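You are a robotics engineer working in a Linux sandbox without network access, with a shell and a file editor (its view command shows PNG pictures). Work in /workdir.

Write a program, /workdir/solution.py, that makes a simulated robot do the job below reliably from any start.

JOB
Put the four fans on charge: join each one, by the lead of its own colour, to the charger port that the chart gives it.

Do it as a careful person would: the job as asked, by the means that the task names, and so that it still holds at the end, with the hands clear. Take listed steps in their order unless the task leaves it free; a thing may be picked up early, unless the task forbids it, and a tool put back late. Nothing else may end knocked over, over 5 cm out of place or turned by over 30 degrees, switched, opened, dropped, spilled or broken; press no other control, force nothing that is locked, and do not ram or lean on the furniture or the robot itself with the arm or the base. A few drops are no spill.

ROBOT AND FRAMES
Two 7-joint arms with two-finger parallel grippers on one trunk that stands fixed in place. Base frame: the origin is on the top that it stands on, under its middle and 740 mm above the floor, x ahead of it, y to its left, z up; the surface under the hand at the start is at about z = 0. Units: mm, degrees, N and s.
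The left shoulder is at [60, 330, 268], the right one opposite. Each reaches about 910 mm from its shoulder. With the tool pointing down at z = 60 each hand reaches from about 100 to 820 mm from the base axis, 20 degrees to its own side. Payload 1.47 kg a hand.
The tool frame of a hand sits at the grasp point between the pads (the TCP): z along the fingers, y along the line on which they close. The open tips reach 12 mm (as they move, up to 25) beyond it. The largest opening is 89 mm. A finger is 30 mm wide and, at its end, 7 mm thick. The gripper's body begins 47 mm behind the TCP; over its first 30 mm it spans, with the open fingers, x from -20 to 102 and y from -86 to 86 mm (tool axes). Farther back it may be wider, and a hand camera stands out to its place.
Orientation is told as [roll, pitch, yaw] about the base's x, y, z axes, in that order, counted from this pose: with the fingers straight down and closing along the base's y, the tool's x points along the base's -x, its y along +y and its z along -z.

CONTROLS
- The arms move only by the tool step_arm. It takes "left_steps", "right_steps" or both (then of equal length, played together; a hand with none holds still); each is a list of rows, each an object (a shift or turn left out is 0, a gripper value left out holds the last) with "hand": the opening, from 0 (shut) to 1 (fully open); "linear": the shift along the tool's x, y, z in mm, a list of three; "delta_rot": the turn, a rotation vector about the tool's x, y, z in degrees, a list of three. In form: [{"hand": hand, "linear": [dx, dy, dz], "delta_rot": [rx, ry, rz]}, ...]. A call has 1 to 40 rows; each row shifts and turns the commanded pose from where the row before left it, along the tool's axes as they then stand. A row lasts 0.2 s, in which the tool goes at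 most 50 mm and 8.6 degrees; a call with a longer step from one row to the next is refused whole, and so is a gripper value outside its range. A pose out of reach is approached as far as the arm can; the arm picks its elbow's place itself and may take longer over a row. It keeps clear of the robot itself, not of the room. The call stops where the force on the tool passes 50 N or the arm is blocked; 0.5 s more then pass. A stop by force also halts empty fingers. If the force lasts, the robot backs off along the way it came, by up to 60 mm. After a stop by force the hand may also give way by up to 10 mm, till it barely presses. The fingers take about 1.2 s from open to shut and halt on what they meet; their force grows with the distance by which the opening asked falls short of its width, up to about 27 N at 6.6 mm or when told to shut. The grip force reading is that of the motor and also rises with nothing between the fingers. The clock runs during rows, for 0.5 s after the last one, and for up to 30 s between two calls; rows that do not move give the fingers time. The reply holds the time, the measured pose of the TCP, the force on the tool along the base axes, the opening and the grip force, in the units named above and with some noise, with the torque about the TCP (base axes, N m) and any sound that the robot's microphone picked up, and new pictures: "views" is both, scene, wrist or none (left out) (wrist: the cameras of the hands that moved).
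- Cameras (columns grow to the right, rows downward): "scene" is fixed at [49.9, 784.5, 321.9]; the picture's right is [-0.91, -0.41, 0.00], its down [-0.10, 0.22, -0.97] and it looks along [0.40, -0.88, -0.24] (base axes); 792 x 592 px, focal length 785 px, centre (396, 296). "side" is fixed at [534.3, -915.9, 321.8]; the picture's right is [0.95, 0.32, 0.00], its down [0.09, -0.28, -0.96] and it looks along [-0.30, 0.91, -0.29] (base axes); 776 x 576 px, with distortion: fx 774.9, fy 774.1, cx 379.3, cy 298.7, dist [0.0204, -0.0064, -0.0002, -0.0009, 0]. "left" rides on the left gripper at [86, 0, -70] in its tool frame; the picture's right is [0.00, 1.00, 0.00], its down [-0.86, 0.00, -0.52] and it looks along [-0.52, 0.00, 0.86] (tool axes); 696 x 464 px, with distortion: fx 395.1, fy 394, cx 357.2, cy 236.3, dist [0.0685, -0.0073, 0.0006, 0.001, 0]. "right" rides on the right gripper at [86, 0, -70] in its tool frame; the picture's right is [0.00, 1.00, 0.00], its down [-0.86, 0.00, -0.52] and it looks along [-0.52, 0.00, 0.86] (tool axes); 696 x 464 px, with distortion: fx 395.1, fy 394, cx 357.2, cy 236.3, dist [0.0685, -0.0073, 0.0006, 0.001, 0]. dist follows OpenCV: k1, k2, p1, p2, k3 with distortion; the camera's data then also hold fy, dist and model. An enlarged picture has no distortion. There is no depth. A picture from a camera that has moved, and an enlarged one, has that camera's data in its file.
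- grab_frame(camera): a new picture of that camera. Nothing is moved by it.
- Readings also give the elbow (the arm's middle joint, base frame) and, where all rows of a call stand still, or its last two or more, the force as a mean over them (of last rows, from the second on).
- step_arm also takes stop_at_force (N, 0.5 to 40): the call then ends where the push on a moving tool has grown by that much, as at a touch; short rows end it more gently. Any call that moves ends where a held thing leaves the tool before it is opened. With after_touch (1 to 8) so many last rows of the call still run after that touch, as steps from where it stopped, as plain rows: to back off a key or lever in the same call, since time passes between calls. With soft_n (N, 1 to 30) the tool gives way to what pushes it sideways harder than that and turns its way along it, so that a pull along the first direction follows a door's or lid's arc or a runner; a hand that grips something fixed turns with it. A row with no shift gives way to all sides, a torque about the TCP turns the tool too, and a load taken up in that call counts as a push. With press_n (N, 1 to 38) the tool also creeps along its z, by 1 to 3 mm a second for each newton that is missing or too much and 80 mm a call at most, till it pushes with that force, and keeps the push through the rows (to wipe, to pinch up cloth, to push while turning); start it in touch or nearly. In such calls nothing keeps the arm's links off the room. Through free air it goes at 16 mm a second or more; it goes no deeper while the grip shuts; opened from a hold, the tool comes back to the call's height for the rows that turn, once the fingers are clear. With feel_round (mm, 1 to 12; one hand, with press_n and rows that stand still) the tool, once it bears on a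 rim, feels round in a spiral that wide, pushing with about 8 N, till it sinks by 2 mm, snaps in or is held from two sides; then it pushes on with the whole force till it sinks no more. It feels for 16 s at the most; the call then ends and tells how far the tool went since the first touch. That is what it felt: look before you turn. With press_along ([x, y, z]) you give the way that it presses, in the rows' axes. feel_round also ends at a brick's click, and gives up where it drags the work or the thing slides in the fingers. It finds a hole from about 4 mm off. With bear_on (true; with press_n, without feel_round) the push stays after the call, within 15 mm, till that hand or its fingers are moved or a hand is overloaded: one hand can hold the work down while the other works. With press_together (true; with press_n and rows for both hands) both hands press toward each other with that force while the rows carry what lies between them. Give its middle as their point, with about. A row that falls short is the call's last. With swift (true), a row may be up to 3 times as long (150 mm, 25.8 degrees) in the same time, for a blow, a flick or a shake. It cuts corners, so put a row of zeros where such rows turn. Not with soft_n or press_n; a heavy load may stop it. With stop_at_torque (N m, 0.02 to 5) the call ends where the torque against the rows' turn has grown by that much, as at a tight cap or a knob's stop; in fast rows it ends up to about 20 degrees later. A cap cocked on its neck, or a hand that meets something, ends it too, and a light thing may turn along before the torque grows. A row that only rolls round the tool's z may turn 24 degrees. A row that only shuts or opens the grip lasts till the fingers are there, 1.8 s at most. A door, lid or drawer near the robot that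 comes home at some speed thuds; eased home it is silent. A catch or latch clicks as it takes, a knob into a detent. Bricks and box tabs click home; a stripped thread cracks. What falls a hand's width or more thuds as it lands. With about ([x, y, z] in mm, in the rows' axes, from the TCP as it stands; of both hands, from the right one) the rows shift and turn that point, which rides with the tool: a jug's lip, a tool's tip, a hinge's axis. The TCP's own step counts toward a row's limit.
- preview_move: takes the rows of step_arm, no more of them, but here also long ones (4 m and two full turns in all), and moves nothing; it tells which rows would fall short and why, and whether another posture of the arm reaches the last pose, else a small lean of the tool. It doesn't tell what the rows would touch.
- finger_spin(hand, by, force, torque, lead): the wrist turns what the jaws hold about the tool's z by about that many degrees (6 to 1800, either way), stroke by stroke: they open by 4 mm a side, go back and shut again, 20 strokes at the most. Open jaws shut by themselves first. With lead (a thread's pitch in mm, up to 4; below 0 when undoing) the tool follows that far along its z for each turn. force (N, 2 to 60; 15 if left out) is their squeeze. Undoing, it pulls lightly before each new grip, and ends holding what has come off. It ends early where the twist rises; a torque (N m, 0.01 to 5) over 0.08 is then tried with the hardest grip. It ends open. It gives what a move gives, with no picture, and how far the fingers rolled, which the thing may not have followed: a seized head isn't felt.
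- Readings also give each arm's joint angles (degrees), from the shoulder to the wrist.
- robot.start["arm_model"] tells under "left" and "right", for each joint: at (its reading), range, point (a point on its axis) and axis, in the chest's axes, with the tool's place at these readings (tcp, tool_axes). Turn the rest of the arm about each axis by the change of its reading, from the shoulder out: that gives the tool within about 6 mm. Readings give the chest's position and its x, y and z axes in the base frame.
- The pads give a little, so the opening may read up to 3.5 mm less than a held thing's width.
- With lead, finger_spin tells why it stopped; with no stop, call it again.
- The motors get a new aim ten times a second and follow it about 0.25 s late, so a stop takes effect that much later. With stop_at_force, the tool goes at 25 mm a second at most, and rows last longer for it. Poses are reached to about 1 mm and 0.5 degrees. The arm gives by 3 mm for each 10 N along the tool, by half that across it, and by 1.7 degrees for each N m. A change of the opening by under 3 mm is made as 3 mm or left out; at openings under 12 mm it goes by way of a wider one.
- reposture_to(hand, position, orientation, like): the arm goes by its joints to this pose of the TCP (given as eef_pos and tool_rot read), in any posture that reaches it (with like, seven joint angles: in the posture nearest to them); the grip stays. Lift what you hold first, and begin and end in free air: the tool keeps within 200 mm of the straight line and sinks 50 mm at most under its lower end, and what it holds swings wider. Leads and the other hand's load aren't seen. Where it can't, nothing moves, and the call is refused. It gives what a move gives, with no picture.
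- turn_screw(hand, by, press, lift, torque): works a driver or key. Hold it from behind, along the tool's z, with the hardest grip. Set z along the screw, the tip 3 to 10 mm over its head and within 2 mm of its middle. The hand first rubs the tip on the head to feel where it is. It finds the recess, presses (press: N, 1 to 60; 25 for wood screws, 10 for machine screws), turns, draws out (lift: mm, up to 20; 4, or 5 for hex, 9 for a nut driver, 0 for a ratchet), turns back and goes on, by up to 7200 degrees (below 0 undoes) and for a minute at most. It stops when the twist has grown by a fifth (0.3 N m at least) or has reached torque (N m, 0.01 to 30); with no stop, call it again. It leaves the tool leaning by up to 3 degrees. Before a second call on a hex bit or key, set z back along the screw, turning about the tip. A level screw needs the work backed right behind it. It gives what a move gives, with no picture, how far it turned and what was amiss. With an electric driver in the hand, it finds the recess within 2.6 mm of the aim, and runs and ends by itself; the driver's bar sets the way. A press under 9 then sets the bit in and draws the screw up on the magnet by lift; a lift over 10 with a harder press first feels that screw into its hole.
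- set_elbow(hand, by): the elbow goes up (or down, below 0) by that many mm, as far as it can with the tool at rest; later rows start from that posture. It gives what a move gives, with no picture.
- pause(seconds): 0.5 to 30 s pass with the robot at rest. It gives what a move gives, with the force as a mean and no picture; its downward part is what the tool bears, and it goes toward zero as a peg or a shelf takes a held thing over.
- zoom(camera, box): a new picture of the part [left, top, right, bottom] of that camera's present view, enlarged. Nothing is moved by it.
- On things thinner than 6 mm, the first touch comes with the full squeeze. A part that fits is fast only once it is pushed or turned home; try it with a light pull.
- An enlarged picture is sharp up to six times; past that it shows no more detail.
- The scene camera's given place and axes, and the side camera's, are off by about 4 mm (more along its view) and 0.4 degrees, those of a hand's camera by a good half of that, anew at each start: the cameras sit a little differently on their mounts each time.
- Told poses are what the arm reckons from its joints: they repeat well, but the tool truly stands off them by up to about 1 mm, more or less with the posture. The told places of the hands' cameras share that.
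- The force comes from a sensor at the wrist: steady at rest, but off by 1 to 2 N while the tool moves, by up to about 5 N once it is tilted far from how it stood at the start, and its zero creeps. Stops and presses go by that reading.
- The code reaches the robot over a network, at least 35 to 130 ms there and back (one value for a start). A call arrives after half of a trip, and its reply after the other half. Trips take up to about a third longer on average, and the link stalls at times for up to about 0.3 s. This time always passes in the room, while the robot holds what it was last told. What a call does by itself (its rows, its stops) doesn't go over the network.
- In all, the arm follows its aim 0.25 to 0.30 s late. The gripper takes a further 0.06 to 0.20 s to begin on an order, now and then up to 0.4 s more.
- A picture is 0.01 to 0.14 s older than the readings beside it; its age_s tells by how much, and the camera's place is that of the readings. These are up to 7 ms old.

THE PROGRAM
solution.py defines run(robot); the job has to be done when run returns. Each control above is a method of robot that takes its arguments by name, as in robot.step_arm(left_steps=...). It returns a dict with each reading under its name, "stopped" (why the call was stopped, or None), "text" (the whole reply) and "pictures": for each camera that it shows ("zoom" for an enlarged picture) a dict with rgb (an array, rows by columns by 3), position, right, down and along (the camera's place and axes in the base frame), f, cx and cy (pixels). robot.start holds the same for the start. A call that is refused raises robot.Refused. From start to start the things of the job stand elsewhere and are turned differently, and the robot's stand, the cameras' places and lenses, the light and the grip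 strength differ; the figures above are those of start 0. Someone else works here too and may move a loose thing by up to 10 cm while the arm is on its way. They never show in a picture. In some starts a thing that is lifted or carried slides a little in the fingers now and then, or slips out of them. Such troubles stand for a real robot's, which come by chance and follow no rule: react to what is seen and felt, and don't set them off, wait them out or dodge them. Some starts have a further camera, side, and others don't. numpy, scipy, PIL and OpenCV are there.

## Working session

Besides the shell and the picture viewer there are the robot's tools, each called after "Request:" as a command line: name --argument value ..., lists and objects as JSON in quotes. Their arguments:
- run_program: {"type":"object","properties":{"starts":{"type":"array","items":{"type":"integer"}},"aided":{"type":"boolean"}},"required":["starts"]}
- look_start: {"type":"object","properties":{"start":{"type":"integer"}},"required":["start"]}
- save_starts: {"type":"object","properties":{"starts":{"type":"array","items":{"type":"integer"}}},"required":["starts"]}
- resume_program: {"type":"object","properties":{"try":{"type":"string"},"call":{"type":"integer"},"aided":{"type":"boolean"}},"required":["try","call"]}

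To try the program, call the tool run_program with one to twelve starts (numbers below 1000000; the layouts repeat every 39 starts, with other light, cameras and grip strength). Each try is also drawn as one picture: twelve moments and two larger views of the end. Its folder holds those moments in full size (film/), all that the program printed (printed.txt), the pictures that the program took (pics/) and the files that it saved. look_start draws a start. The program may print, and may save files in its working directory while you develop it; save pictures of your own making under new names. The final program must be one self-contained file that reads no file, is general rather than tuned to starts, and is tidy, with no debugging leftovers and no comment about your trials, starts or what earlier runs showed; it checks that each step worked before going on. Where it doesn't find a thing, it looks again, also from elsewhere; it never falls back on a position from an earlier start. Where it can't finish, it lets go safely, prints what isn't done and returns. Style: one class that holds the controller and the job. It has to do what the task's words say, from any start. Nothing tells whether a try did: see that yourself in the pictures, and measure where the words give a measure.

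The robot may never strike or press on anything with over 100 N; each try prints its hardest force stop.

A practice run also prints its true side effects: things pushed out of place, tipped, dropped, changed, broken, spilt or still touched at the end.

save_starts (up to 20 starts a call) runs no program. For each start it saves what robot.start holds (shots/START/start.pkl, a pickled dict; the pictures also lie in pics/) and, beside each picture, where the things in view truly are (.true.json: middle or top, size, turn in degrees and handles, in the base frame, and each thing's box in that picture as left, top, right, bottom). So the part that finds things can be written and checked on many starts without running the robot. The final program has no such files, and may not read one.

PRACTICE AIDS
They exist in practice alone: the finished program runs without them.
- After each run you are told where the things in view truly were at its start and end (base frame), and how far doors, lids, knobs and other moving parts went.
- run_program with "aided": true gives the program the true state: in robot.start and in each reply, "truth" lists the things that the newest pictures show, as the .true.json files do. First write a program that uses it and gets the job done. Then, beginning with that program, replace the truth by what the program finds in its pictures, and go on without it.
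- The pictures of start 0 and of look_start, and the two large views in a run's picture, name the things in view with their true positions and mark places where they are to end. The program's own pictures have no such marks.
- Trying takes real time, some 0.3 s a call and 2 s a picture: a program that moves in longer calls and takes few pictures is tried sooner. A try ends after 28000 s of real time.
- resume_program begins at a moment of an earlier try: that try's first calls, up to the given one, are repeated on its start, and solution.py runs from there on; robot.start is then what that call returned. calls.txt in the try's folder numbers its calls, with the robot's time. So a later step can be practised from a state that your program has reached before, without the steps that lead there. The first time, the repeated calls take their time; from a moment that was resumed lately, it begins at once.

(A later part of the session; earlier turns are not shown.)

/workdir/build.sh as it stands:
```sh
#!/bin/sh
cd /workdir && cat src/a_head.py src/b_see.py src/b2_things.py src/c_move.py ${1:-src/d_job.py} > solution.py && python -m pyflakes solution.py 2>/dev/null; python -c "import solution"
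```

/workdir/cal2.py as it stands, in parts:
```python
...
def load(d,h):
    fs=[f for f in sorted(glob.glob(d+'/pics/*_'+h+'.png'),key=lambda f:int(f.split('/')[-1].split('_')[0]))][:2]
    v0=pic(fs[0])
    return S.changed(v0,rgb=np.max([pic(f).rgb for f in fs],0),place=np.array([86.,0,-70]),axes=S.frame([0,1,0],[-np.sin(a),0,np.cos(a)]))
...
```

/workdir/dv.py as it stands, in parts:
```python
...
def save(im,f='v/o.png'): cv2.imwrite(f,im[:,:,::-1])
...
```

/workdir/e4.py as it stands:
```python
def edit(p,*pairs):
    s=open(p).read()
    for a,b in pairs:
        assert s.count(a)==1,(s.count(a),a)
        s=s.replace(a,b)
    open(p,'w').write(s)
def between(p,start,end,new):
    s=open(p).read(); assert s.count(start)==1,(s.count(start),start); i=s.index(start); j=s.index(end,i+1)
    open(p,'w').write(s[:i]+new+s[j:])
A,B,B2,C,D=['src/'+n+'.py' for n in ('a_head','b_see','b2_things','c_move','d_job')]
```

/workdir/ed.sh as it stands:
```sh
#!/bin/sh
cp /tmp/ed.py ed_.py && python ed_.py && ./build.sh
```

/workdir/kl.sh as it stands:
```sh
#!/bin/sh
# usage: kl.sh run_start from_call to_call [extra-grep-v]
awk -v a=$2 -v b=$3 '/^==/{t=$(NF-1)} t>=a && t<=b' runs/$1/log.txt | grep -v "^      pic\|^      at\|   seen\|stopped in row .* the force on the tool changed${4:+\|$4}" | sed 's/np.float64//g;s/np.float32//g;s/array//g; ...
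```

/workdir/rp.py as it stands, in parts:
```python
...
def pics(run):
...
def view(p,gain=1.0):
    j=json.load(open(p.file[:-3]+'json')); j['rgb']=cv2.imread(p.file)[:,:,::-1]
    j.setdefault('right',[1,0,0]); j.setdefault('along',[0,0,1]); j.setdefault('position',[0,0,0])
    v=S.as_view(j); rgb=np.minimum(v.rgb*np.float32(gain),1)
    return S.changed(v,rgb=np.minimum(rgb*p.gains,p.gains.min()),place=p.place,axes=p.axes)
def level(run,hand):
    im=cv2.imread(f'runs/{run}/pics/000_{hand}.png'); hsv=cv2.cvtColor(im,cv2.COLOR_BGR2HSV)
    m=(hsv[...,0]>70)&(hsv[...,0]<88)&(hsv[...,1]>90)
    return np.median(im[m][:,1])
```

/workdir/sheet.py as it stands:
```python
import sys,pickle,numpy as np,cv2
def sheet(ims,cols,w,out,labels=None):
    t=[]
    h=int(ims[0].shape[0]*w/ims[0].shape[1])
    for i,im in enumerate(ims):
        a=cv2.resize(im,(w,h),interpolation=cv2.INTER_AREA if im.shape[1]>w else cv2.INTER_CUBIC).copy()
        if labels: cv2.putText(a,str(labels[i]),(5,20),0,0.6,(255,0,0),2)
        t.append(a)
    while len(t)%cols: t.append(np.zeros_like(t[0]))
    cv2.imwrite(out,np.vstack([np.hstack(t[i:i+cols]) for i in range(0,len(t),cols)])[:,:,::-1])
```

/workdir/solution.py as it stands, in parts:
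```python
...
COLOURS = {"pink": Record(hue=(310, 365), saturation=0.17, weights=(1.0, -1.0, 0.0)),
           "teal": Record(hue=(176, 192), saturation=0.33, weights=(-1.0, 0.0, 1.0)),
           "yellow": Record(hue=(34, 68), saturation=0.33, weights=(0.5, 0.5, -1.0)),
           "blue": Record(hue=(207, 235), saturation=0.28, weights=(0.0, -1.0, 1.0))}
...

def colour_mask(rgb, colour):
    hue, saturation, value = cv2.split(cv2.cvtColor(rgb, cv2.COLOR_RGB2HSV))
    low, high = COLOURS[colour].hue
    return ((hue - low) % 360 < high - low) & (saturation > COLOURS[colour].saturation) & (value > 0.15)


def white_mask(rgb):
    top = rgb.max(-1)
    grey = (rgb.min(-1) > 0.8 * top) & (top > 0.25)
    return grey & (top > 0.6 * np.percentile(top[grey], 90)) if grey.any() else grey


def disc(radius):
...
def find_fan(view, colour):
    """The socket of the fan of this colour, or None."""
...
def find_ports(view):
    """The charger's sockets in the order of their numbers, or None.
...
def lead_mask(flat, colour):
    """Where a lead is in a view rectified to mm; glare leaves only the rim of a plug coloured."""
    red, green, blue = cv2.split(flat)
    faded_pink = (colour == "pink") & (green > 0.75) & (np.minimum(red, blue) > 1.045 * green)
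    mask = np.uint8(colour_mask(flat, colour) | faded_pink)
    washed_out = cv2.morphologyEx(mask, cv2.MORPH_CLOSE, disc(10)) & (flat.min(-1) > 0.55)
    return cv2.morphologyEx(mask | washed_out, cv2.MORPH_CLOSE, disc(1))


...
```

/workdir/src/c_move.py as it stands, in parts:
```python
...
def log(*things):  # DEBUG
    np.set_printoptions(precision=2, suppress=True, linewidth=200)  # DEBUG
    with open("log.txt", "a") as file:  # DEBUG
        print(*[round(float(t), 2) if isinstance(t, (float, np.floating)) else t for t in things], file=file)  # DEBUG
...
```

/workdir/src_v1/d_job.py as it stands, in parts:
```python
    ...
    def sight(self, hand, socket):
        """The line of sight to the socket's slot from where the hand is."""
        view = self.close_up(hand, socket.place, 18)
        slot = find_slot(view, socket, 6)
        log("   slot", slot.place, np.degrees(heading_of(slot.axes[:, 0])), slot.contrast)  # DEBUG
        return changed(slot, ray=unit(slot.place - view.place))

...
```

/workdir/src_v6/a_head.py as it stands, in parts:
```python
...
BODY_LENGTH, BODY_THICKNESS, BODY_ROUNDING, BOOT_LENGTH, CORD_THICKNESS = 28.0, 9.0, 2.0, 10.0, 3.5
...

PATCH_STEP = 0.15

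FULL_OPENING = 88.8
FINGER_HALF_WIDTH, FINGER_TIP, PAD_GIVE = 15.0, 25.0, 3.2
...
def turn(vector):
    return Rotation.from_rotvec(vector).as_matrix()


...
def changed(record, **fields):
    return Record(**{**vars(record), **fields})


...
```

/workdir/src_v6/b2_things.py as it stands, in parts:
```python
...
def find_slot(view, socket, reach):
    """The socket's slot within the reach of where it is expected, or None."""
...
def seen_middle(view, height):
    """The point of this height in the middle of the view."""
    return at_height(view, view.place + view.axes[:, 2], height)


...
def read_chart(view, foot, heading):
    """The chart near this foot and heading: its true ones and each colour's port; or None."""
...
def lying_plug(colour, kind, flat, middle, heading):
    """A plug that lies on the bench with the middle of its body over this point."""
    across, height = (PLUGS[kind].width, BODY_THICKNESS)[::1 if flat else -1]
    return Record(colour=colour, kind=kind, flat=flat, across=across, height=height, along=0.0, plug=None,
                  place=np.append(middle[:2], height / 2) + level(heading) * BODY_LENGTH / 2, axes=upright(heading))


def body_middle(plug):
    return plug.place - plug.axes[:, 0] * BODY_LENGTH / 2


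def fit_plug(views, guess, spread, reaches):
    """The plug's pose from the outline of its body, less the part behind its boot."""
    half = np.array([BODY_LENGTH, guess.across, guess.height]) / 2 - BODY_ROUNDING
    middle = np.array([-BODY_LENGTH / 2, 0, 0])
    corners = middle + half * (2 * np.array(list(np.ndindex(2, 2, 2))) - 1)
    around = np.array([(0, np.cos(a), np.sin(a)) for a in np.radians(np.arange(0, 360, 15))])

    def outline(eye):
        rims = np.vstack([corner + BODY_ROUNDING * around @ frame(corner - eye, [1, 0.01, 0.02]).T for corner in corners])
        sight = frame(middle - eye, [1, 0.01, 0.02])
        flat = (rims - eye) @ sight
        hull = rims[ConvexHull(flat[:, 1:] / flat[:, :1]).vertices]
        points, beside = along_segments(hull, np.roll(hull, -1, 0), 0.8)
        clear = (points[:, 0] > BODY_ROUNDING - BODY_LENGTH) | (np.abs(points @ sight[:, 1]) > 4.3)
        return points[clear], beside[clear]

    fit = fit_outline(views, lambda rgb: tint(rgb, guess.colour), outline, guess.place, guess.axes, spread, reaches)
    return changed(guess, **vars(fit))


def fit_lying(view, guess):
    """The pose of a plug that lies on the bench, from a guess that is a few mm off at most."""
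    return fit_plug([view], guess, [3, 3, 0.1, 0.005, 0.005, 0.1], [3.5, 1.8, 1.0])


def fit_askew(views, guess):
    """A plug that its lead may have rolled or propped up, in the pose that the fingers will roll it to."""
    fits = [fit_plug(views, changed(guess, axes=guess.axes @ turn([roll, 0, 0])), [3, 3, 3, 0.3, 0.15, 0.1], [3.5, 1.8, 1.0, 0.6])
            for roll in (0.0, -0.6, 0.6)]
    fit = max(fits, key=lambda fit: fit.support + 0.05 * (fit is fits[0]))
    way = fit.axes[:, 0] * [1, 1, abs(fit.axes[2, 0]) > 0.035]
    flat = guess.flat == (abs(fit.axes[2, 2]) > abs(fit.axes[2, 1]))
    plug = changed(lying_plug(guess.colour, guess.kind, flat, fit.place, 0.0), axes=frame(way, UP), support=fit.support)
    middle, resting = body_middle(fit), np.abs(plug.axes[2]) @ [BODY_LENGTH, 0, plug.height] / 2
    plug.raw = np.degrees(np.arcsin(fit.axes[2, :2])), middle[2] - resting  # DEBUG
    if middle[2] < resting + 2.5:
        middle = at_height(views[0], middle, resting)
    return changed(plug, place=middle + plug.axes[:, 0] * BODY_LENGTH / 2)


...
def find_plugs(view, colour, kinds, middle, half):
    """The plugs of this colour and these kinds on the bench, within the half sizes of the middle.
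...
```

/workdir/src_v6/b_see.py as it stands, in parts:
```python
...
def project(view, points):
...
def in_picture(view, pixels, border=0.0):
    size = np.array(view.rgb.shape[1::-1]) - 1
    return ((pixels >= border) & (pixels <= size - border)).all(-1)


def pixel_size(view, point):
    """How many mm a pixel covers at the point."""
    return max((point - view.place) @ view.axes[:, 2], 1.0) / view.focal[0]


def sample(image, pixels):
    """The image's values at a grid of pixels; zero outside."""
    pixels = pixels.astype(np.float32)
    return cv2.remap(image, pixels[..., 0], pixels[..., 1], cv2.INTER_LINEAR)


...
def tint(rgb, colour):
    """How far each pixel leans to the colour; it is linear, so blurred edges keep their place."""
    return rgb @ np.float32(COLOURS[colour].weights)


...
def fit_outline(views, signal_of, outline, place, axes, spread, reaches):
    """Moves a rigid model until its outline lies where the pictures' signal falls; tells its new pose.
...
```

```bash
cd /workdir && python - <<'EOF'
import rp,numpy as np,cv2,glob,solution as S
from sheet import sheet
out=[]
for d in sorted(glob.glob('runs/02[0278]_*')):
    run=d[5:]
    for p in rp.pics(run):
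        if p.next.startswith('   slot') and p.key[1]=='small' and p.key[0] in('pink','blue'):
            v=rp.view(p); h,w,_=v.rgb.shape; c=v.rgb[h//2-60:h//2+60,w//2-90:w//2+90]
            out.append((float(np.percentile(c[...,1],70))/(1 if p.key[0]=='pink' else 0.95),run,p))
out.sort(key=lambda t:-t[0]); print(len(out),np.percentile([o[0] for o in out],[0,25,50,75,95,100]).round(2))
sheet([cv2.imread(p.file)[:,:,::-1] for _,_,p in out[:8]],4,380,'v/o.png',[f"{r[4:]} {p.next.split()[-3:-1]}" for _,r,p in out[:8]])
EOF
```

```text
218 [0.45 0.57 0.61 0.68 0.78 0.9 ]
```

View /workdir/v/o.png

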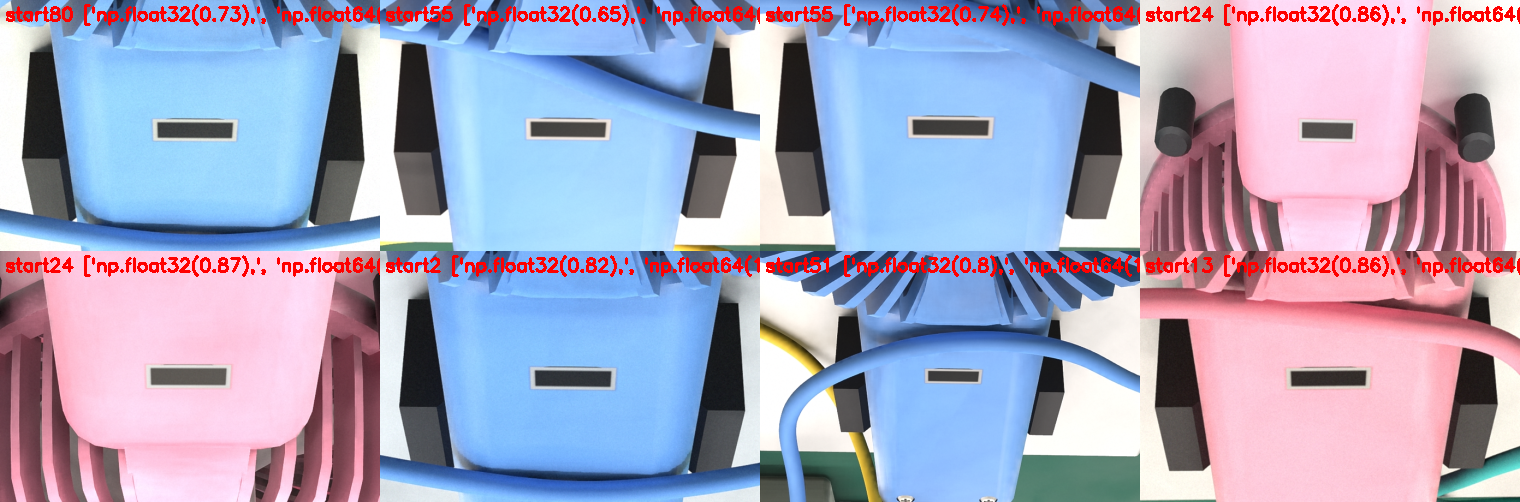

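```bash
cd /workdir && cp solution.py old_sol.py && cat > /tmp/ed.py <<'EOF'
from e4 import *
edit(B,
('''def colour_mask(rgb, colour):
    hue, saturation, value = cv2.split(cv2.cvtColor(rgb, cv2.COLOR_RGB2HSV))
    low, high = COLOURS[colour].hue
    return ((hue - low) % 360 < high - low) & (saturation > COLOURS[colour].saturation) & (value > 0.15)
''','''def colour_mask(rgb, colour):
    """Where the colour is, also in glare, which pales pink and turns blue towards cyan."""
    hue, saturation, value = cv2.split(cv2.cvtColor(rgb, cv2.COLOR_RGB2HSV))
    red, green, blue = cv2.split(rgb)
    low, high = COLOURS[colour].hue
    mask = ((hue - low) % 360 < high - low) & (saturation > COLOURS[colour].saturation) & (value > 0.15)
    if colour == "pink":
        mask |= (green > 0.75) & (np.minimum(red, blue) > 1.045 * green)
    if colour == "blue":
        mask |= (value > 0.85) & (blue > 1.04 * green) & (red > 0.5 * green) & (red < 0.82 * green)
    return mask
'''))
edit(B2,
('''    red, green, blue = cv2.split(flat)
    faded_pink = (colour == "pink") & (green > 0.75) & (np.minimum(red, blue) > 1.045 * green)
    mask = np.uint8(colour_mask(flat, colour) | faded_pink)
''','''    mask = np.uint8(colour_mask(flat, colour))
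'''))
EOF
./ed.sh; cat > m52.py <<'EOF'
import rp,numpy as np,glob,sys,solution as S,old_sol as O
for run in sys.argv[1:]:
    for p in rp.pics(run):
        if p.next.startswith('survey'):
            o=f'{run} {p.file.split("/")[-1][:5]} '
            for g in (0.6,1,1.1,1.2,1.35):
                v=rp.view(p,g)
                o+=f'| {g}: '+''.join(c[0] if O.find_fan(v,c) else '-' for c in S.COLOURS)+' '+''.join(c[0] if S.find_fan(v,c) else '-' for c in S.COLOURS)+('P ' if S.find_ports(v) else '- ')
            print(o,flush=True)
EOF
(python m52.py 028_start88 > /tmp/a1 & python m52.py 020_start24 027_start55 028_start99 028_start91 > /tmp/a2; wait); cat /tmp/a1 /tmp/a2
```

```text
028_start88 018_l | 0.6: pt-- pt--P | 1: pt-- pt--P | 1.1: pt-- pt--P | 1.2: -t-- pt--P | 1.35: -t-- pt--P 
028_start88 026_r | 0.6: -tyb -tybP | 1: -ty- ptybP | 1.1: -ty- -tyb- | 1.2: -ty- -ty-- | 1.35: -ty- -ty-- 
028_start88 034_l | 0.6: pt-- pt--P | 1: pt-- pt--P | 1.1: pt-- pt--P | 1.2: -t-- pt--P | 1.35: -t-- pt--P 
028_start88 041_r | 0.6: -ty- -ty-P | 1: -ty- pty-P | 1.1: -ty- -ty-P | 1.2: -ty- -ty-- | 1.35: -ty- -ty-- 
028_start88 047_l | 0.6: p--- p---- | 1: p--- p---- | 1.1: ---- p---- | 1.2: ---- p---- | 1.35: ---- ----- 
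028_start88 052_r | 0.6: -ty- -ty-- | 1: -ty- -tyb- | 1.1: -ty- -ty-- | 1.2: -ty- -ty-- | 1.35: ---- ----- 
028_start88 057_l | 0.6: ---- ----- | 1: ---- ----- | 1.1: ---- ----- | 1.2: ---- ----- | 1.35: ---- ----- 
028_start88 062_r | 0.6: --y- --y-P | 1: --y- --yb- | 1.1: --y- --y-- | 1.2: --y- --y-- | 1.35: --y- --y-- 
020_start24 025_l | 0.6: -t-- -t--P | 1: -t-- pt--P | 1.1: -t-- -t--P | 1.2: -t-- -t--P | 1.35: -t-- -t--P 
020_start24 033_r | 0.6: ptyb ptybP | 1: ptyb ptybP | 1.1: ptyb ptybP | 1.2: ptyb ptybP | 1.35: -ty- ptybP 
027_start55 018_l | 0.6: pty- pty-- | 1: pty- pty-- | 1.1: pty- pty-- | 1.2: pty- pty-- | 1.35: -ty- -ty-- 
027_start55 026_r | 0.6: -tyb -tyb- | 1: -tyb ptyb- | 1.1: -ty- ptyb- | 1.2: -ty- -tyb- | 1.35: ---- ----- 
027_start55 033_l | 0.6: -ty- -ty-P | 1: -ty- pty-P | 1.1: -ty- pty-P | 1.2: -ty- -ty-- | 1.35: -ty- -ty-- 
028_start99 018_l | 0.6: ptyb ptyb- | 1: ptyb ptyb- | 1.1: ptyb ptyb- | 1.2: -ty- ptyb- | 1.35: -ty- ptyb- 
028_start99 026_r | 0.6: -tyb -tyb- | 1: -tyb -tyb- | 1.1: -tyb -tyb- | 1.2: -ty- -tyb- | 1.35: -t-- -t-b- 
028_start99 033_l | 0.6: ptyb ptybP | 1: ptyb ptybP | 1.1: pty- ptybP | 1.2: -ty- ptybP | 1.35: -ty- pty-- 
028_start91 019_l | 0.6: pty- pty-P | 1: pty- pty-P | 1.1: pty- pty-P | 1.2: pty- pty-P | 1.35: -ty- pty-P 
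028_start91 027_r | 0.6: -tyb -tybP | 1: -tyb -tybP | 1.1: -tyb -tybP | 1.2: -tyb -tybP | 1.35: -tyb -tybP 
```

```bash
cd /workdir && cat > m53.py <<'EOF'
import rp,numpy as np,glob,sys,re,solution as S,old_sol as O
def nums(s): return [float(x) for x in re.findall(r'-?\d+\.?\d*(?:e-?\d+)?',re.sub(r'float(32|64)','',s))]
G=(0.65,1,1.15,1.3,1.5)
for run in sys.argv[1:]:
    print(run,[rp.level(run,h) for h in S.HANDS])
    for p in rp.pics(run):
        n=p.next; o=None
        if n.startswith('chart') and 'foot' in n:
            x=nums(n); o='chart '
            for g in G:
                c=S.read_chart(rp.view(p,g),np.array(x[:3])+[20,30,0],0.0); o+=f"| {c and ''.join(str(c.ports[k]) for k in S.COLOURS)} "
        elif n.startswith('   seen') and p.key[0] in('pink','blue'):
            o=f'seen {p.key[0]} '
            for g in G:
                v=rp.view(p,g); o+='| '+' '.join(f'{q.kind[0]}{"" if q.flat else "!"}{q.support:.2f}' for q in S.find_plugs(v,p.key[0],['large','small'],S.seen_middle(v,0),(380,400)))+' '
        elif n.startswith('   slot (') and p.key[0] in('pink','blue'):
            x=nums(n); o=f'slot {p.key[0]} {p.key[1]} '
            for g in G:
                s=S.find_slot(rp.view(p,g),S.Record(kind=p.key[1],colour=p.key[0],place=np.array(x[:3])+[1,-1,0],axes=np.eye(3)),12)
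                o+='| '+(f'{s.support:.2f} {np.linalg.norm(s.place-x[:3]):.1f} ' if s else 'None ')
        if o: print('  ',p.hand[0],o,flush=True)
EOF
(python m53.py 020_start24  > /tmp/a1 & python m53.py 028_start80 028_start91 > /tmp/a2; wait); cat /tmp/a1 /tmp/a2
```

```text
020_start24 [np.float64(123.0), np.float64(117.0)]
   r chart | 2164 | 2164 | 2164 | 2164 | None 
   r seen blue | s1.00 l0.97 | s1.00 l0.97 | s1.00 l1.00 | l!0.92 l0.63 |  
   r slot blue small | 1.00 0.0 | 1.00 0.0 | 1.00 0.0 | 1.00 0.0 | 1.00 0.0 
   r slot blue small | 1.00 0.0 | 1.00 0.0 | 1.00 0.0 | 1.00 0.0 | 1.00 0.0 
   r seen blue | l0.97 | l0.70 | l0.56 |  |  
   r seen blue | l0.99 | l1.00 | l0.80 |  |  
   r slot blue large | 1.00 0.0 | 1.00 0.0 | 1.00 0.0 | 1.00 0.0 | 1.00 0.0 
   r slot blue large | 1.00 0.0 | 1.00 0.0 | 1.00 0.0 | 1.00 0.0 | 1.00 0.0 
   l seen pink |  | s0.56 l0.62 |  | l0.64 |  
   l seen pink |  | l0.57 |  |  |  
   l seen pink | s0.63 | s0.58 |  |  |  
   l slot pink small | 1.00 0.0 | 1.00 0.0 | 1.00 0.0 | None | None 
   l slot pink small | 1.00 0.0 | 1.00 0.0 | 1.00 0.0 | None | None 
   l seen pink |  | l0.60 |  |  |  
   l seen pink | l0.75 | l0.72 | l0.58 |  |  
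   l slot pink large | 1.00 0.0 | 1.00 0.0 | 1.00 0.0 | 1.00 0.0 | 1.00 0.0 
   l slot pink large | 1.00 0.0 | 1.00 0.0 | 1.00 0.0 | 1.00 0.0 | 1.00 0.0 
028_start80 [np.float64(107.0), np.float64(103.0)]
   l chart | 2164 | 2164 | 2164 | 2164 | 2164 
   l seen pink | s0.71 l0.69 | s0.70 l0.70 | l0.56 |  |  
   l seen pink | l0.70 | s0.79 l0.72 | l0.57 |  |  
   l slot pink small | 1.00 0.0 | 1.00 0.0 | 1.00 0.0 | 1.00 0.0 | 1.00 0.1 
   l slot pink small | 1.00 0.0 | 1.00 0.0 | 1.00 0.0 | 1.00 0.0 | None 
   l seen pink | l0.56 | l0.58 |  |  |  
   l seen pink |  | l0.74 | l0.60 |  | l!0.62 
   l slot pink large | 1.00 0.0 | 1.00 0.0 | 1.00 0.0 | 1.00 0.0 | 1.00 0.0 
   l slot pink large | 1.00 0.0 | 1.00 0.0 | 1.00 0.0 | 1.00 0.0 | 1.00 0.0 
   r seen blue | s1.00 l0.97 | s0.73 l0.99 | l0.61 s0.61 | l0.74 | l0.82 
   r seen blue | s0.88 l0.84 | s0.89 l0.85 | s0.62 l0.68 | l0.57 l0.57 | l0.57 
   r seen blue | s0.78 l0.76 | s0.62 l0.70 | l0.56 | l0.81 l!0.57 | l0.80 
   r seen blue | s0.95 l1.00 | s0.98 l0.97 | s0.58 |  | l0.57 
   r slot blue small | 1.00 0.0 | 1.00 0.0 | 1.00 0.0 | 1.00 0.0 | 1.00 0.0 
   r slot blue small | 1.00 0.0 | 1.00 0.0 | 0.62 5.5 | None | None 
   r seen blue | l0.79 | l0.65 |  |  |  
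   r seen blue | l0.95 | l0.95 l!0.60 | l0.67 l!0.65 | l!0.65 | l!0.59 
   r seen blue | l1.00 | l0.68 | s0.64 |  |  
   r seen blue | l1.00 | l0.99 | s0.59 |  |  
   r slot blue large | 1.00 0.0 | 1.00 0.0 | 1.00 0.0 | 1.00 0.0 | 1.00 0.0 
   r slot blue large | 1.00 0.0 | 1.00 0.0 | 1.00 0.0 | 1.00 0.0 | 1.00 0.0 
028_start91 [np.float64(94.0), np.float64(75.0)]
   l chart | 2164 | 2164 | 2164 | 2164 | None 
   r seen blue | s0.96 l0.97 | s0.95 l0.91 | s0.75 l0.72 | l0.55 | l0.59 
   r slot blue small | 1.00 0.0 | 1.00 0.0 | 1.00 0.0 | 1.00 0.0 | 1.00 0.0 
   r slot blue small | 1.00 0.0 | 1.00 0.0 | 1.00 0.0 | 1.00 0.0 | None 
   r seen blue | l1.00 | l1.00 s0.57 | l0.63 | s0.57 |  
   r slot blue large | 1.00 0.0 | 1.00 0.0 | 1.00 0.0 | 1.00 0.0 | 1.00 0.0 
   r slot blue large | 1.00 0.0 | 1.00 0.0 | 1.00 0.0 | 1.00 0.0 | 1.00 0.0 
   l seen pink | s0.92 l0.99 | s0.92 l0.99 | s0.61 |  | l0.68 
   l slot pink small | 1.00 0.0 | 1.00 0.0 | 1.00 0.0 | 1.00 0.0 | 1.00 0.0 
   l slot pink small | 1.00 0.0 | 1.00 0.0 | 1.00 0.0 | 1.00 0.0 | None 
   l seen pink | l0.84 | l0.84 | s0.57 |  |  
   l slot pink large | 1.00 0.0 | 1.00 0.0 | 1.00 0.0 | 1.00 0.0 | 1.00 0.0 
   l slot pink large | 1.00 0.0 | 1.00 0.0 | 1.00 0.0 | 1.00 0.0 | 1.00 0.0 
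```

```bash
cd /workdir && cat > m54.py <<'EOF'
import rp,numpy as np,glob,sys,re,cv2,solution as S
from sheet import sheet
def nums(s): return [float(x) for x in re.findall(r'-?\d+\.?\d*(?:e-?\d+)?',re.sub(r'float(32|64)','',s))]
ims=[];lab=[]
for run,col,k,tag in (('020_start24','pink',0,'   seen'),('028_start80','blue',2,'   seen'),('028_start80','pink',2,'   seen'),('020_start24','pink',0,'   lying')):
    p=[p for p in rp.pics(run) if p.next.startswith(tag) and p.key[0]==col][k]
    x=nums(p.next); x=x[1:] if tag=='   lying' else x
    for g in (1,1.2):
        v=rp.view(p,g); u=S.project(v,np.array(x[:3])).astype(int); r=int(45/S.pixel_size(v,np.array(x[:3]))); r=min(r,u[1],u[0],230)
        c=v.rgb[max(u[1]-r,0):u[1]+r,max(u[0]-r,0):u[0]+r]; c=cv2.resize(c,(380,380),interpolation=cv2.INTER_CUBIC).clip(0,1)
        t=S.tint(c,col); ims+=[np.uint8(c*255),np.uint8(np.repeat(((t+0.3)*1.4).clip(0,1)[...,None],3,2)*255)]
sheet(ims,4,300,'v/o.png')
EOF
python m54.py
```

```text
(no output)
```

View /workdir/v/o.png

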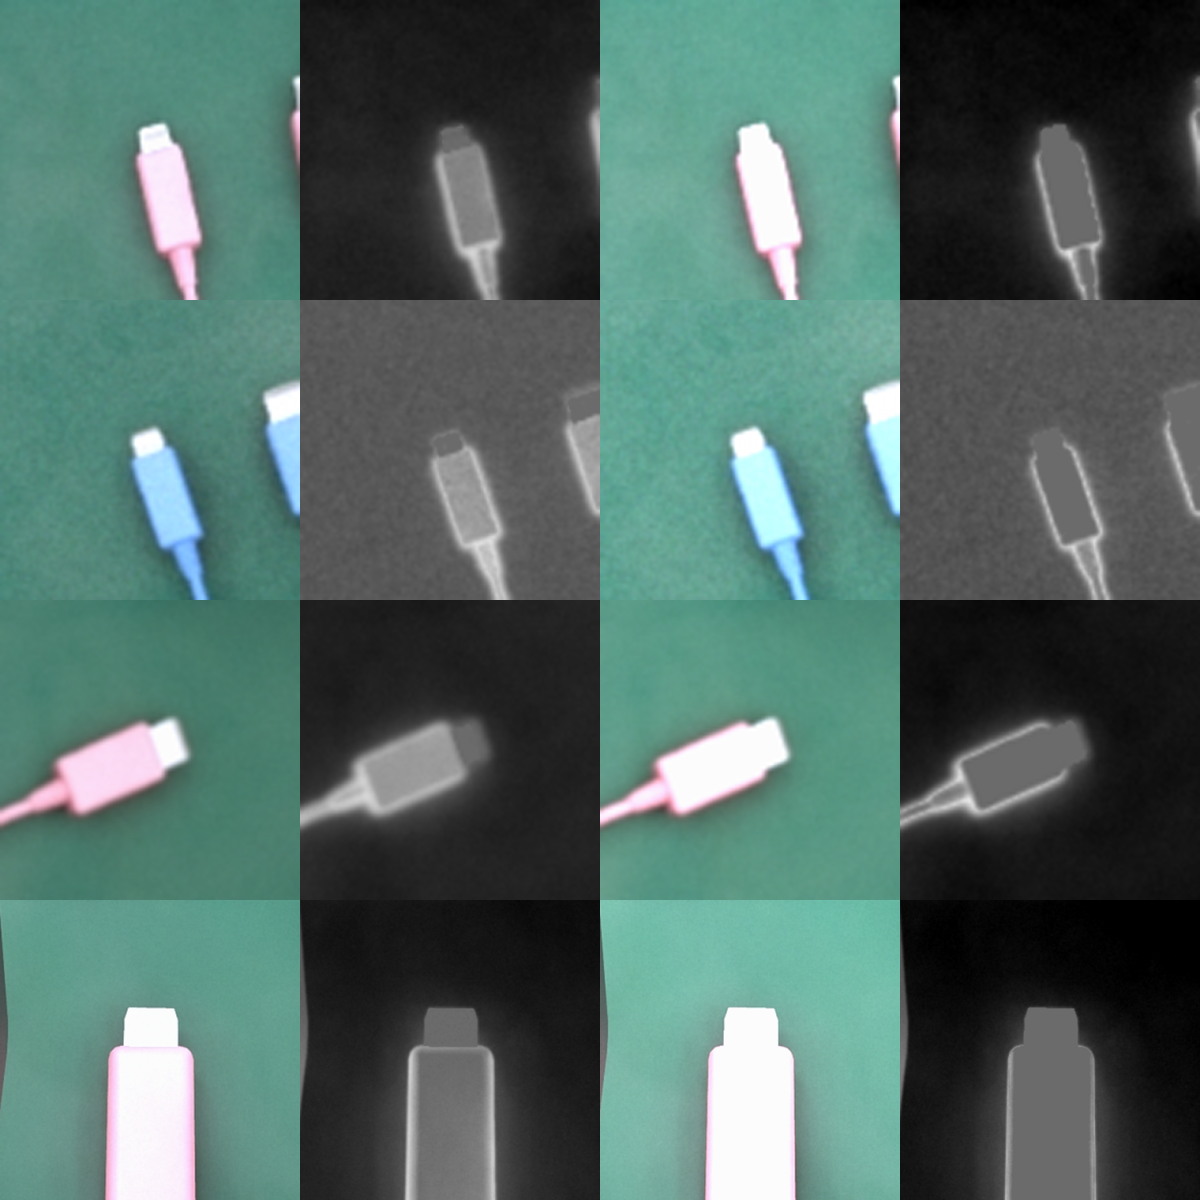

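```bash
cd /workdir && cat > /tmp/ed.py <<'EOF'
from e4 import *
edit(B2,
('''def fit_plug(views, guess, spread, reaches):
    """The plug's pose from the outline of its body, less the part behind its boot."""
''','''def fit_plug(views, guess, spread, reaches, pale=False):
    """The plug's pose from the outline of its body, less the part behind its boot.

    A plug that is pale with glare stands out by its brightness alone, and so does its nose.
    """
'''),
('''        clear = (points[:, 0] > BODY_ROUNDING - BODY_LENGTH) | (np.abs(points @ sight[:, 1]) > 4.3)
        return points[clear], beside[clear]

    fit = fit_outline(views, lambda rgb: tint(rgb, guess.colour), outline, guess.place, guess.axes, spread, reaches)
    return changed(guess, **vars(fit))
''','''        clear = (points[:, 0] > BODY_ROUNDING - BODY_LENGTH) | (np.abs(points @ sight[:, 1]) > 4.3)
        if pale:
            clear &= (points[:, 0] < -BODY_ROUNDING) | (np.abs(points @ sight[:, 1]) > guess.across / 2 - 2)
        return points[clear], beside[clear]

    def signal(rgb):
        return rgb.min(-1) if pale else tint(rgb, guess.colour)

    return changed(guess, **vars(fit_outline(views, signal, outline, guess.place, guess.axes, spread, reaches)))


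def in_glare(view, plug):
    """Whether the plug is so bright in the view that little of its colour is left."""
    pixels = project(view, plug.place - np.outer(np.arange(6.0, BODY_LENGTH - 5), plug.axes[:, 0]))
    rgb = np.median(sample(view.rgb, pixels[None])[0], 0)
    return rgb.max() > 0.96 * view.rgb.max() and tint(rgb, plug.colour) < GLARE_TINT
'''),
('''[3.5, 1.8, 1.0])


def fit_askew''','''[3.5, 1.8, 1.0], in_glare(view, guess))


def fit_askew'''),
('''    fits = [fit_plug(views, changed(guess, axes=guess.axes @ turn([roll, 0, 0])), [3, 3, 3, 0.3, 0.15, 0.1], [3.5, 1.8, 1.0, 0.6])
            for roll in (0.0, -0.6, 0.6)]
''','''    fits = [fit_plug(views, changed(guess, axes=guess.axes @ turn([roll, 0, 0])), [3, 3, 3, 0.3, 0.15, 0.1],
                     [3.5, 1.8, 1.0, 0.6], in_glare(views[0], guess)) for roll in (0.0, -0.6, 0.6)]
'''))
edit(A,("PATCH_STEP = 0.15\n","PATCH_STEP = 0.15\nGLARE_TINT = 0.2\n"))
EOF
./ed.sh; cat > m55.py <<'EOF'
import rp,numpy as np,glob,sys,re,cv2,solution as S
def nums(s): return [float(x) for x in re.findall(r'-?\d+\.?\d*(?:e-?\d+)?',re.sub(r'float(32|64)','',s))]
rows=[]
for run in sys.argv[1:]:
    L=open(f'runs/{run}/log.txt').read().split('\n'); P=list(rp.pics(run))
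    for i,p in enumerate(P):
        if p.key and p.key[0] in('pink','blue') and p.next.startswith(('   seen','   lying')):
            nxt=[]
            for l in L[p.line:]:
                if l.startswith('=='): break
                if l.startswith('   close'): nxt=l.split(); x=nums(l); break
            if not nxt or x[-1]<0.85 or abs(x[4])>1 or nxt[2]!='True': continue
            ref=S.lying_plug(p.key[0],nxt[1],True,np.array(x[:3])-S.level(np.radians(x[3]))*14,np.radians(x[3]))
            for g in (1,1.12,1.25,1.4):
                v=rp.view(p,g)
                if not S.in_picture(v,S.project(v,ref.place),30): continue
                px=S.project(v,ref.place-np.outer(np.arange(6.0,23),ref.axes[:,0])); c=np.median(S.sample(v.rgb,px[None])[0],0)
                if not S.colour_mask(rp.view(p,0.8).rgb,p.key[0])[int(px[8,1]),int(px[8,0])] and c.min()<0.7: continue
                r=[p.next.startswith('   lying'),p.key[0]=='pink',c.max()/v.rgb.max(),S.tint(c,p.key[0])]
                for pale in (False,True):
                    f={k:S.fit_plug([v],S.lying_plug(p.key[0],k,True,S.body_middle(ref)+[1,-1,0],np.radians(x[3]+3)),[3,3,0.1,0.005,0.005,0.1],[3.5,1.8,1.0],pale) for k in S.PLUGS}
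                    o=f[nxt[1]]; w=f['large' if nxt[1]=='small' else 'small']; d=(o.place-ref.place)@ref.axes
                    r+=[o.support,o.support>w.support,abs(d[0]),abs(d[1])]
                rows.append(r)
np.save(f'/tmp/r55_{sys.argv[1]}.npy',np.array(rows,float))
EOF
rm -f /tmp/r55_*; (python m55.py 020_start24 028_start91 028_start96 027_start64 027_start66 028_start102 & python m55.py 028_start80 028_start83 028_start87 027_start54 027_start67 028_start81 027_start48; wait); cat > m56.py <<'EOF'
import numpy as np,glob
np.set_printoptions(precision=2,suppress=True,linewidth=200)
r=np.vstack([np.load(f) for f in glob.glob('/tmp/r55_*')])
for close in (0,1):
  for pink in (1,0):
    a=r[(r[:,0]==close)&(r[:,1]==pink)]; print('close' if close else 'far','pink' if pink else 'blue')
    b=a[a[:,2]<=0.96]; print('  unclipped',len(b),b[:,4:].mean(0))
    for lo,hi in ((.26,1),(.2,.26),(.14,.2),(.07,.14),(-1,.07)):
        b=a[(a[:,2]>0.96)&(a[:,3]>lo)&(a[:,3]<=hi)]
        if len(b): print('  ',lo,hi,len(b),b[:,4:].mean(0))
EOF
python m56.py
```

```text
far pink
  unclipped 11 [0.89 0.91 0.42 1.09 0.87 1.   0.42 1.  ]
   0.26 1 3 [0.97 1.   0.31 0.78 0.84 1.   0.45 0.82]
   0.2 0.26 9 [0.95 1.   0.56 0.87 0.75 0.89 0.56 0.77]
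   0.14 0.2 26 [0.76 0.92 0.64 1.17 0.75 0.92 0.75 0.92]
   0.07 0.14 21 [0.61 0.67 0.61 1.3  0.83 1.   0.97 0.96]
   -1 0.07 74 [0.43 0.32 0.81 1.39 0.8  0.96 0.93 0.88]
far blue
  unclipped 0 [nan nan nan nan nan nan nan nan]
   0.26 1 16 [0.95 1.   0.63 0.94 0.79 0.94 1.3  1.19]
   0.2 0.26 22 [0.9  1.   0.83 0.74 0.75 0.95 1.43 1.25]
   0.14 0.2 21 [0.69 0.86 1.05 0.98 0.82 0.95 1.22 0.91]
   0.07 0.14 30 [0.58 0.7  0.95 1.04 0.73 0.93 1.46 1.07]
   -1 0.07 55 [0.47 0.16 1.11 1.19 0.76 0.95 1.35 1.08]
close pink
  unclipped 8 [1.   1.   0.11 0.05 1.   1.   0.13 0.05]
   0.26 1 3 [1.   1.   0.08 0.07 1.   1.   0.08 0.07]
   0.2 0.26 7 [1.   1.   0.1  0.06 1.   1.   0.12 0.06]
   0.14 0.2 11 [1.   1.   0.13 0.06 1.   1.   0.15 0.07]
   0.07 0.14 12 [1.   1.   0.08 0.05 1.   1.   0.1  0.06]
   -1 0.07 63 [0.91 1.   0.12 0.11 1.   1.   0.14 0.08]
close blue
  unclipped 9 [1.   1.   0.07 0.05 1.   1.   0.07 0.05]
   0.26 1 12 [1.   1.   0.09 0.05 1.   1.   0.09 0.07]
   0.2 0.26 17 [1.   1.   0.1  0.05 0.99 1.   0.1  0.07]
   0.14 0.2 19 [1.   1.   0.1  0.06 0.98 1.   0.08 0.08]
   0.07 0.14 14 [1.   1.   0.08 0.05 1.   1.   0.08 0.08]
   -1 0.07 37 [0.96 1.   0.1  0.08 0.98 1.   0.08 0.07]/workdir/m56.py:7: RuntimeWarning: Mean of empty slice.
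  b=a[a[:,2]<=0.96]; print('  unclipped',len(b),b[:,4:].mean(0))
numpy/_core/_methods.py:136: RuntimeWarning: invalid value encountered in divide
  ret = um.true_divide(
```

```bash
cd /workdir && ./kl.sh 028_start94 255 1600 "feed\|   push \|slot\|tight\|stereo\|depth\|own" | cut -c1-210 | head -150
```

```text
== ('yellow', 'small') 175 260.1 36.82
 plan right 38.0 2.38 [-13. -93. 84. 157. 54. 140. 138.] [ 47. 4. -16. 121. 18. 90. 22.]
 refused right [ 37. -193. 182.] [ -2. -86. 61. 150. 36. 129. 117.] it found no way there; nothing moved
 refused right [ 8. -209. 98.] [-13. -93. 84. 157. 54. 140. 138.] it found no way there; nothing moved
 short [ 7.63 -209.43 98.26] [ 9.67 5.93 87.04] time: 322.1 left_eef_pos: [299.7, 500.1, 349.9] left_tool_rot: [-0.1, 0.0, -90.2] left_force: [0.1, -0.7, -0.2] left_wrist
 astray 87.78 time: 322.1 left_eef_pos: [299.7, 500.1, 349.9] left_tool_rot: [-0.1, 0.0, -90.2] left_force: [0.1, -0.7, -0.2] left_wrist_torque: [0.11, 0.02, -0.01] left_
 short [ 17.1 -204.8 305.3] [ 0.2 0.2 -33.5] time: 327.6 left_eef_pos: [299.7, 500.1, 349.9] left_tool_rot: [-0.1, 0.0, -90.2] left_force: [0.3, -0.7, -0.3] left_wrist_to
 plan right 38.0 3.0 [136. -83. -92. 164. -38. 90. -99.] [ 69. 5. -40. 121. 19. 90. 20.]
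 plan right 38.0 3.1 [ 136. -78. -90. 165. -36. 87. -102.] [ 69. 5. -40. 121. 19. 90. 20.]
 plan right 38.0 3.12 [ 136. -77. -90. 165. -35. 87. -103.] [ 69. 5. -40. 121. 19. 90. 20.]
 plan right 38.0 3.42 [-44. 83. 88. 164. -38. 90. -99.] [ 47. 4. -16. 121. 18. 90. 22.]
 plan right 38.0 3.48 [ 134. -60. -84. 166. -24. 78. -116.] [ 69. 5. -40. 121. 19. 90. 20.]
 awkward no hand can take it where it lies
 plan right 60.0 7.2 [ 0. -106. 69. 165. 59. 139. 150.] False
 plan right 60.0 7.26 [ 0. -107. 69. 165. 58. 139. 150.] False
 pieces 1127 [ -18.75 -228.22 4.49] [(([ 55., -177., 6.]), 25, 151), (([ 69., -183., 5.]), 39, 155), (([ 83., -189., 5.]), 55, 162), (([ 96., -193., 6.]), 68, 161), (([ 1
 plan right 35.0 2.05 [ 48. -16. 81. 154. -10. 79. 155.] False
 plan right 35.0 2.07 [ 45. -23. 84. 154. -4. 78. 149.] False
 plan right 35.0 2.12 [ 43. -47. 90. 153. 14. 80. 129.] False
 plan right 35.0 2.13 [ 43. -50. 90. 153. 16. 81. 127.] False
 plan right 35.0 2.18 [ 43. -70. 92. 152. 29. 88. 111.] False
 plan right 35.0 2.18 [ 43. -71. 92. 152. 30. 89. 111.] False
 plan right 35.0 2.33 [-157. -88. -83. 162. -57. 141. -149.] False
 plan right 35.0 3.47 [ 68. -100. 101. 168. 47. 97. 85.] False
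 plan right 35.0 3.68 [ 67. -92. 98. 169. 43. 91. 90.] False
 plan right 35.0 3.88 [ 66. -84. 95. 170. 39. 86. 95.] False
 plan right 35.0 3.95 [ 69. -107. 103. 168. 50. 102. 81.] False
 plan right 35.0 4.4 [ 12. 50. 109. 167. -53. 109. -171.] False
 plan left 60.0 1.31 [ 75. 31. -6. 97. 32. 69. -131.] False
 touch [ 0.61 -0.34 -4.29] [-0.2 -0.8 0.1]
 shut [ 0.71 -0.24 -4.19] [ 0.3 -1. -0.2] 2.0
 spots []
 spots [ inf 4.47 9. ]
 lay [217.57 226.21 4.5 ] -100.0 [237.51 339.31 101.4 ]
 laid [ -40.01 -230.41 -1.8 ] [-0.4 -2.3 -1. ]
SETBACK ('yellow', 'small') no hand can take it where it lies
== ('yellow', 'small') 254 436.2 79.11
 awkward it was not found
 pieces 1363 [169.43 58.97 3.5 ] [(([199., 64., 52.]), 29, -121), (([165., 14., 44.]), 33, 53), (([210., 73., 49.]), 45, -168), (([156., 1., 49.]), 52, 40), (([148., 2., 
 plan left 60.0 0.17 [ 68. -14. -26. 146. 20. 66. -136.] False
 touch [ 0.19 -0.36 -12.18] [ 0.5 -1.2 -0.3]
 shut [ 0.19 -0.26 -12.28] [ 0.5 -0.5 -0.9] 2.5
 spots [1.2]
 lay [273. 287.88 4.5 ] -120.0 [295.45 326.76 86.7 ]
 laid [ -72.05 -231.26 0.1 ] [-1. -2.3 -1.2]
SETBACK ('yellow', 'small') it was not found
== ('yellow', 'small') 338 588.8 127.46
 awkward no hand can take it where it lies
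 pieces 2657 [ 65.97 -87.06 4.48] [(([ 76., -46., 25.]), 48, -115), (([ 81., -67., 42.]), 49, -86), (([ 81., -32., 29.]), 61, -106), (([ 84., -44., 49.]), 71, -109), (([ 
 plan left 90.0 0.95 [ 91. -6. -4. 140. -1. 46. 1.] False
 touch [ -0.32 -0.49 -11.56] [ 0. -0.5 -0.5]
 shut [ 0.08 0.11 -11.86] [ 0. -0.3 -0.6] 0.0
 plan left 60.0 0.15 [ 74. -10. -32. 142. 19. 68. -140.] False
 touch [ 0.36 -0.07 -12.1 ] [ 0.3 -1.5 -0.9]
 shut [ 0.36 -0.07 -11.2 ] [ 0. -0.9 -1. ] 2.8
 spots [9.]
 lay [153. 167.88 4.5 ] -120.0 [275.36 379.8 83.8 ]
 laid [ -41.36 -291.3 0.3 ] [-1.9 -2.5 -1.9]
SETBACK ('yellow', 'small') no hand can take it where it lies
== ('yellow', 'small') 398 695.1 154.65
 awkward no hand can take it where it lies
 pieces 2837 [ 62.67 -74.54 4.48] [(([ 78., -43., 32.]), 43, -120), (([ 81., -53., 45.]), 53, -102), (([ 86., -26., 34.]), 61, -126), (([ 97., -15., 37.]), 77, -153), (([
 plan left 90.0 0.89 [ 97. -9. -10. 143. -2. 46. -14.] False
 touch [ 0.41 0.05 -11.8 ] [-0.2 -0.7 0. ]
 shut [ 0.21 0.05 -11.3 ] [-0.7 -0.6 0.1] 0.0
 plan right 35.0 0.85 [ 41. 21. 30. 112. 12. 100. -156.] False
 touch [ 0.57 -0.36 -11.18] [-1.3 0. 0.3]
 shut [ 0.67 0.94 -11.08] [-1.3 0.3 0.4] 0.0
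 plan right 60.0 0.16 [ 79. 3. -16. 128. 19. 74. -152.] False
 touch [ 0.16 0.7 -12.68] [-0.7 -0.5 -0.2]
 shut [ 0.16 0.9 -11.58] [-0.7 0. 0.1] 2.5
 spots [inf]
 lay [123. 137.88 4.5 ] -120.0 [190.77 255.26 83. ]
 laid [ -32.87 -232.26 -0.6 ] [-2.7 -1.7 -0.2]
SETBACK ('yellow', 'small') no hand can take it where it lies
== ('yellow', 'large') 478 833.4 181.78
 awkward no hand can take it where it lies
 pieces 3069 [ 48.14 -22.64 4.49] [(([ 80., -12., 37.]), 47, -172), (([ 97., -18., 36.]), 69, -147), (([ 88., -28., 33.]), 77, 44), (([96., -9., 63.]), 79, -173), (([111.
 plan right 60.0 0.21 [ 85. -12. -18. 142. 24. 67. -133.] False
 touch [ -0.29 -0.52 -12.24] [-0.7 0. 0.5]
 shut [ 0.41 0.28 -11.84] [-1. 0.2 -0.1] 0.0
 plan right 60.0 0.34 [ 47. 10. 19. 120. 11. 77. -157.] False
 touch [ 0.5 0.42 -11.55] [-0.9 0.1 0. ]
 shut [ 0.5 0.32 -11.45] [-1. 0.1 0.1] 2.5
 spots [inf]
 lay [123. 137.88 4.5 ] -120.0 [195.74 263.86 78.7 ]
 laid [ -22.94 -220.56 -1.1 ] [-2.1 -1.3 -0.4]
SETBACK ('yellow', 'large') no hand can take it where it lies
== ('yellow', 'large') 551 965.3 214.02
 awkward it was not found
 pieces 3155 [ 49.93 -26.53 3.5 ] [(([ 85., -27., 31.]), 50, 51), (([ 75., -38., 30.]), 58, 39), (([ 96., -17., 37.]), 61, -152), (([110., -13., 40.]), 75, -163), (([105.
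 plan right 60.0 0.18 [ 77. 4. -18. 131. 24. 69. -149.] False
 touch [ 0.56 0.53 -6.7 ] [-0.2 -0.2 1.2]
 shut [ 0.46 0.53 -6.7 ] [-0.4 0.2 0.3] 2.5
 spots []
 spots [9.]
 lay [153. 167.88 4.5 ] -120.0 [222.86 288.88 118.2 ]
 laid [-1.96 -1.98 -0.6 ] [0. 0.4 0.1]
SETBACK ('yellow', 'large') it was not found
== ('yellow', 'large') 643 1152.0 269.74
 awkward no hand can take it where it lies
 pieces 4344 [160.87 -0.13 8.5 ] [(([153., 24., 4.]), 28, -83), (([152., 41., 6.]), 42, -89), (([158., 36., 23.]), 43, -78), (([155., 54., 21.]), 56, -83), (([150., 59., 
 plan left 60.0 0.61 [ 16. -29. 61. 152. 8. 69. 139.] False
 touch [ -0.27 0.1 -13.18] [-0.4 -1.5 0.8]
 shut [ -0.17 0.1 -13.08] [ 0.4 -1.2 0.6] 2.8
 spots [1.42]
 lay [329.28 261. 4.5 ] -140.0 [434.13 348.99 52.6 ]
 laid [-142.33 -118.79 1.6 ] [ 0.1 -1.9 -0.3]
SETBACK ('yellow', 'large') no hand can take it where it lies
 inspect ('pink', 'large') ((0.66986984), (1.0))
 inspect ('pink', 'small') None
== ('pink', 'large') 697 1256.7 290.3
 awkward no hand can take it where it lies
 plan right 90.0 1.13 [113. 16. -36. 124. 14. 44. 143.] False
 lying True 0.86 [177.16 100.35 4.46]
 close large True [177.19 99.74 7.91] -77.25 7.04 0.79
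 pieces 1790 [177.19 99.74 7.91] [(([172., 128., 10.]), 28, -65), (([167., 140., 4.]), 42, -92), (([173., 152., 11.]), 50, -125), (([186., 160., 14.]), 65, -159), (([199.
 plan left 60.0 1.0 [ 5. -89. 79. 157. 50. 89. 82.] False
 touch [ 0.45 -1.04 -2.96] [-0.4 -1.4 0.3]
 shut [ 0.65 -0.14 -2.76] [ 0.6 -1. 0.1] 0.5
 spots []
 LOST [169.9 144.1 109.9] 0.0
SETBACK ('pink', 'large') it slipped out of the fingers
== ('pink', 'large') 752 1362.6 327.0
 awkward no hand can take it where it lies
 plan right 90.0 1.11 [120. 15. -43. 127. 15. 43. 145.] False
 lying True 0.77 [161.82 118.88 4.53]
 close large True [162.12 116.65 9.84] -79.06 11.1 0.73
 plan right 90.0 1.01 [ 95. 19. -16. 115. 1. 58. 157.] False
 lying True 0.95 [162.16 117.04 9.68]
 close large True [162.08 116.85 9.47] -78.85 10.32 0.78
 touch [ 0.03 0.14 -1.1 ] [0.1 0. 0.7]
 shut [0.13 0.24 0.2 ] [0. 0.4 1.2] 17.2
 spots [9. inf 9. 3.87]
 lay [217.57 226.21 4.5 ] -100.0 [220.03 240.2 50.5 ]
 laid [-0.93 0.3 -0.1 ] [-0.3 0.3 0.9]
SETBACK ('pink', 'large') no hand can take it where it lies
== ('pink', 'large') 796 1453.4 359.39
 plan left 27.0 2.04 [ 63. 79. -91. 161. 65. 140. 157.] [ 83. -13. -21. 140. 21. 66. 52.]
 lying True 0.69 [215.1 228.97 4.58]
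 close large True [215.35 229.95 7.88] -98.41 -4.95 1.0
 touch [ 0.66 0.05 -3.34] [-0.6 -0.4 0.7]
 shut [ 0.66 0.15 -2.04] [-0.2 0. -1.7] 17.2
 refused left [164. 72. 214.] [ 84. -5. -49. 136. 35. 97. 82.] it found no way there; nothing moved
 socket [122.53 4. 30.18] False
 pushed [ 0. -1.05] False 1.0 0.19 7.4 0.79 [-1.39 0.33 12.79] -0.3
 pushed [0. 0.15] False 0.61 0.03 7.2 0.59 [-0.99 0.13 12.69] -0.2
 pushed [ 0. -2.25] False 0.69 0.1 8.6 0.59 [-2.69 1.03 11.49] -0.2
 # 890 step_arm ['heard: snap'] None
 pushed [0. 1.35] True 0.1 1.48 15.9 -8.21 [1.41 0.53 0.89] -0.2
```

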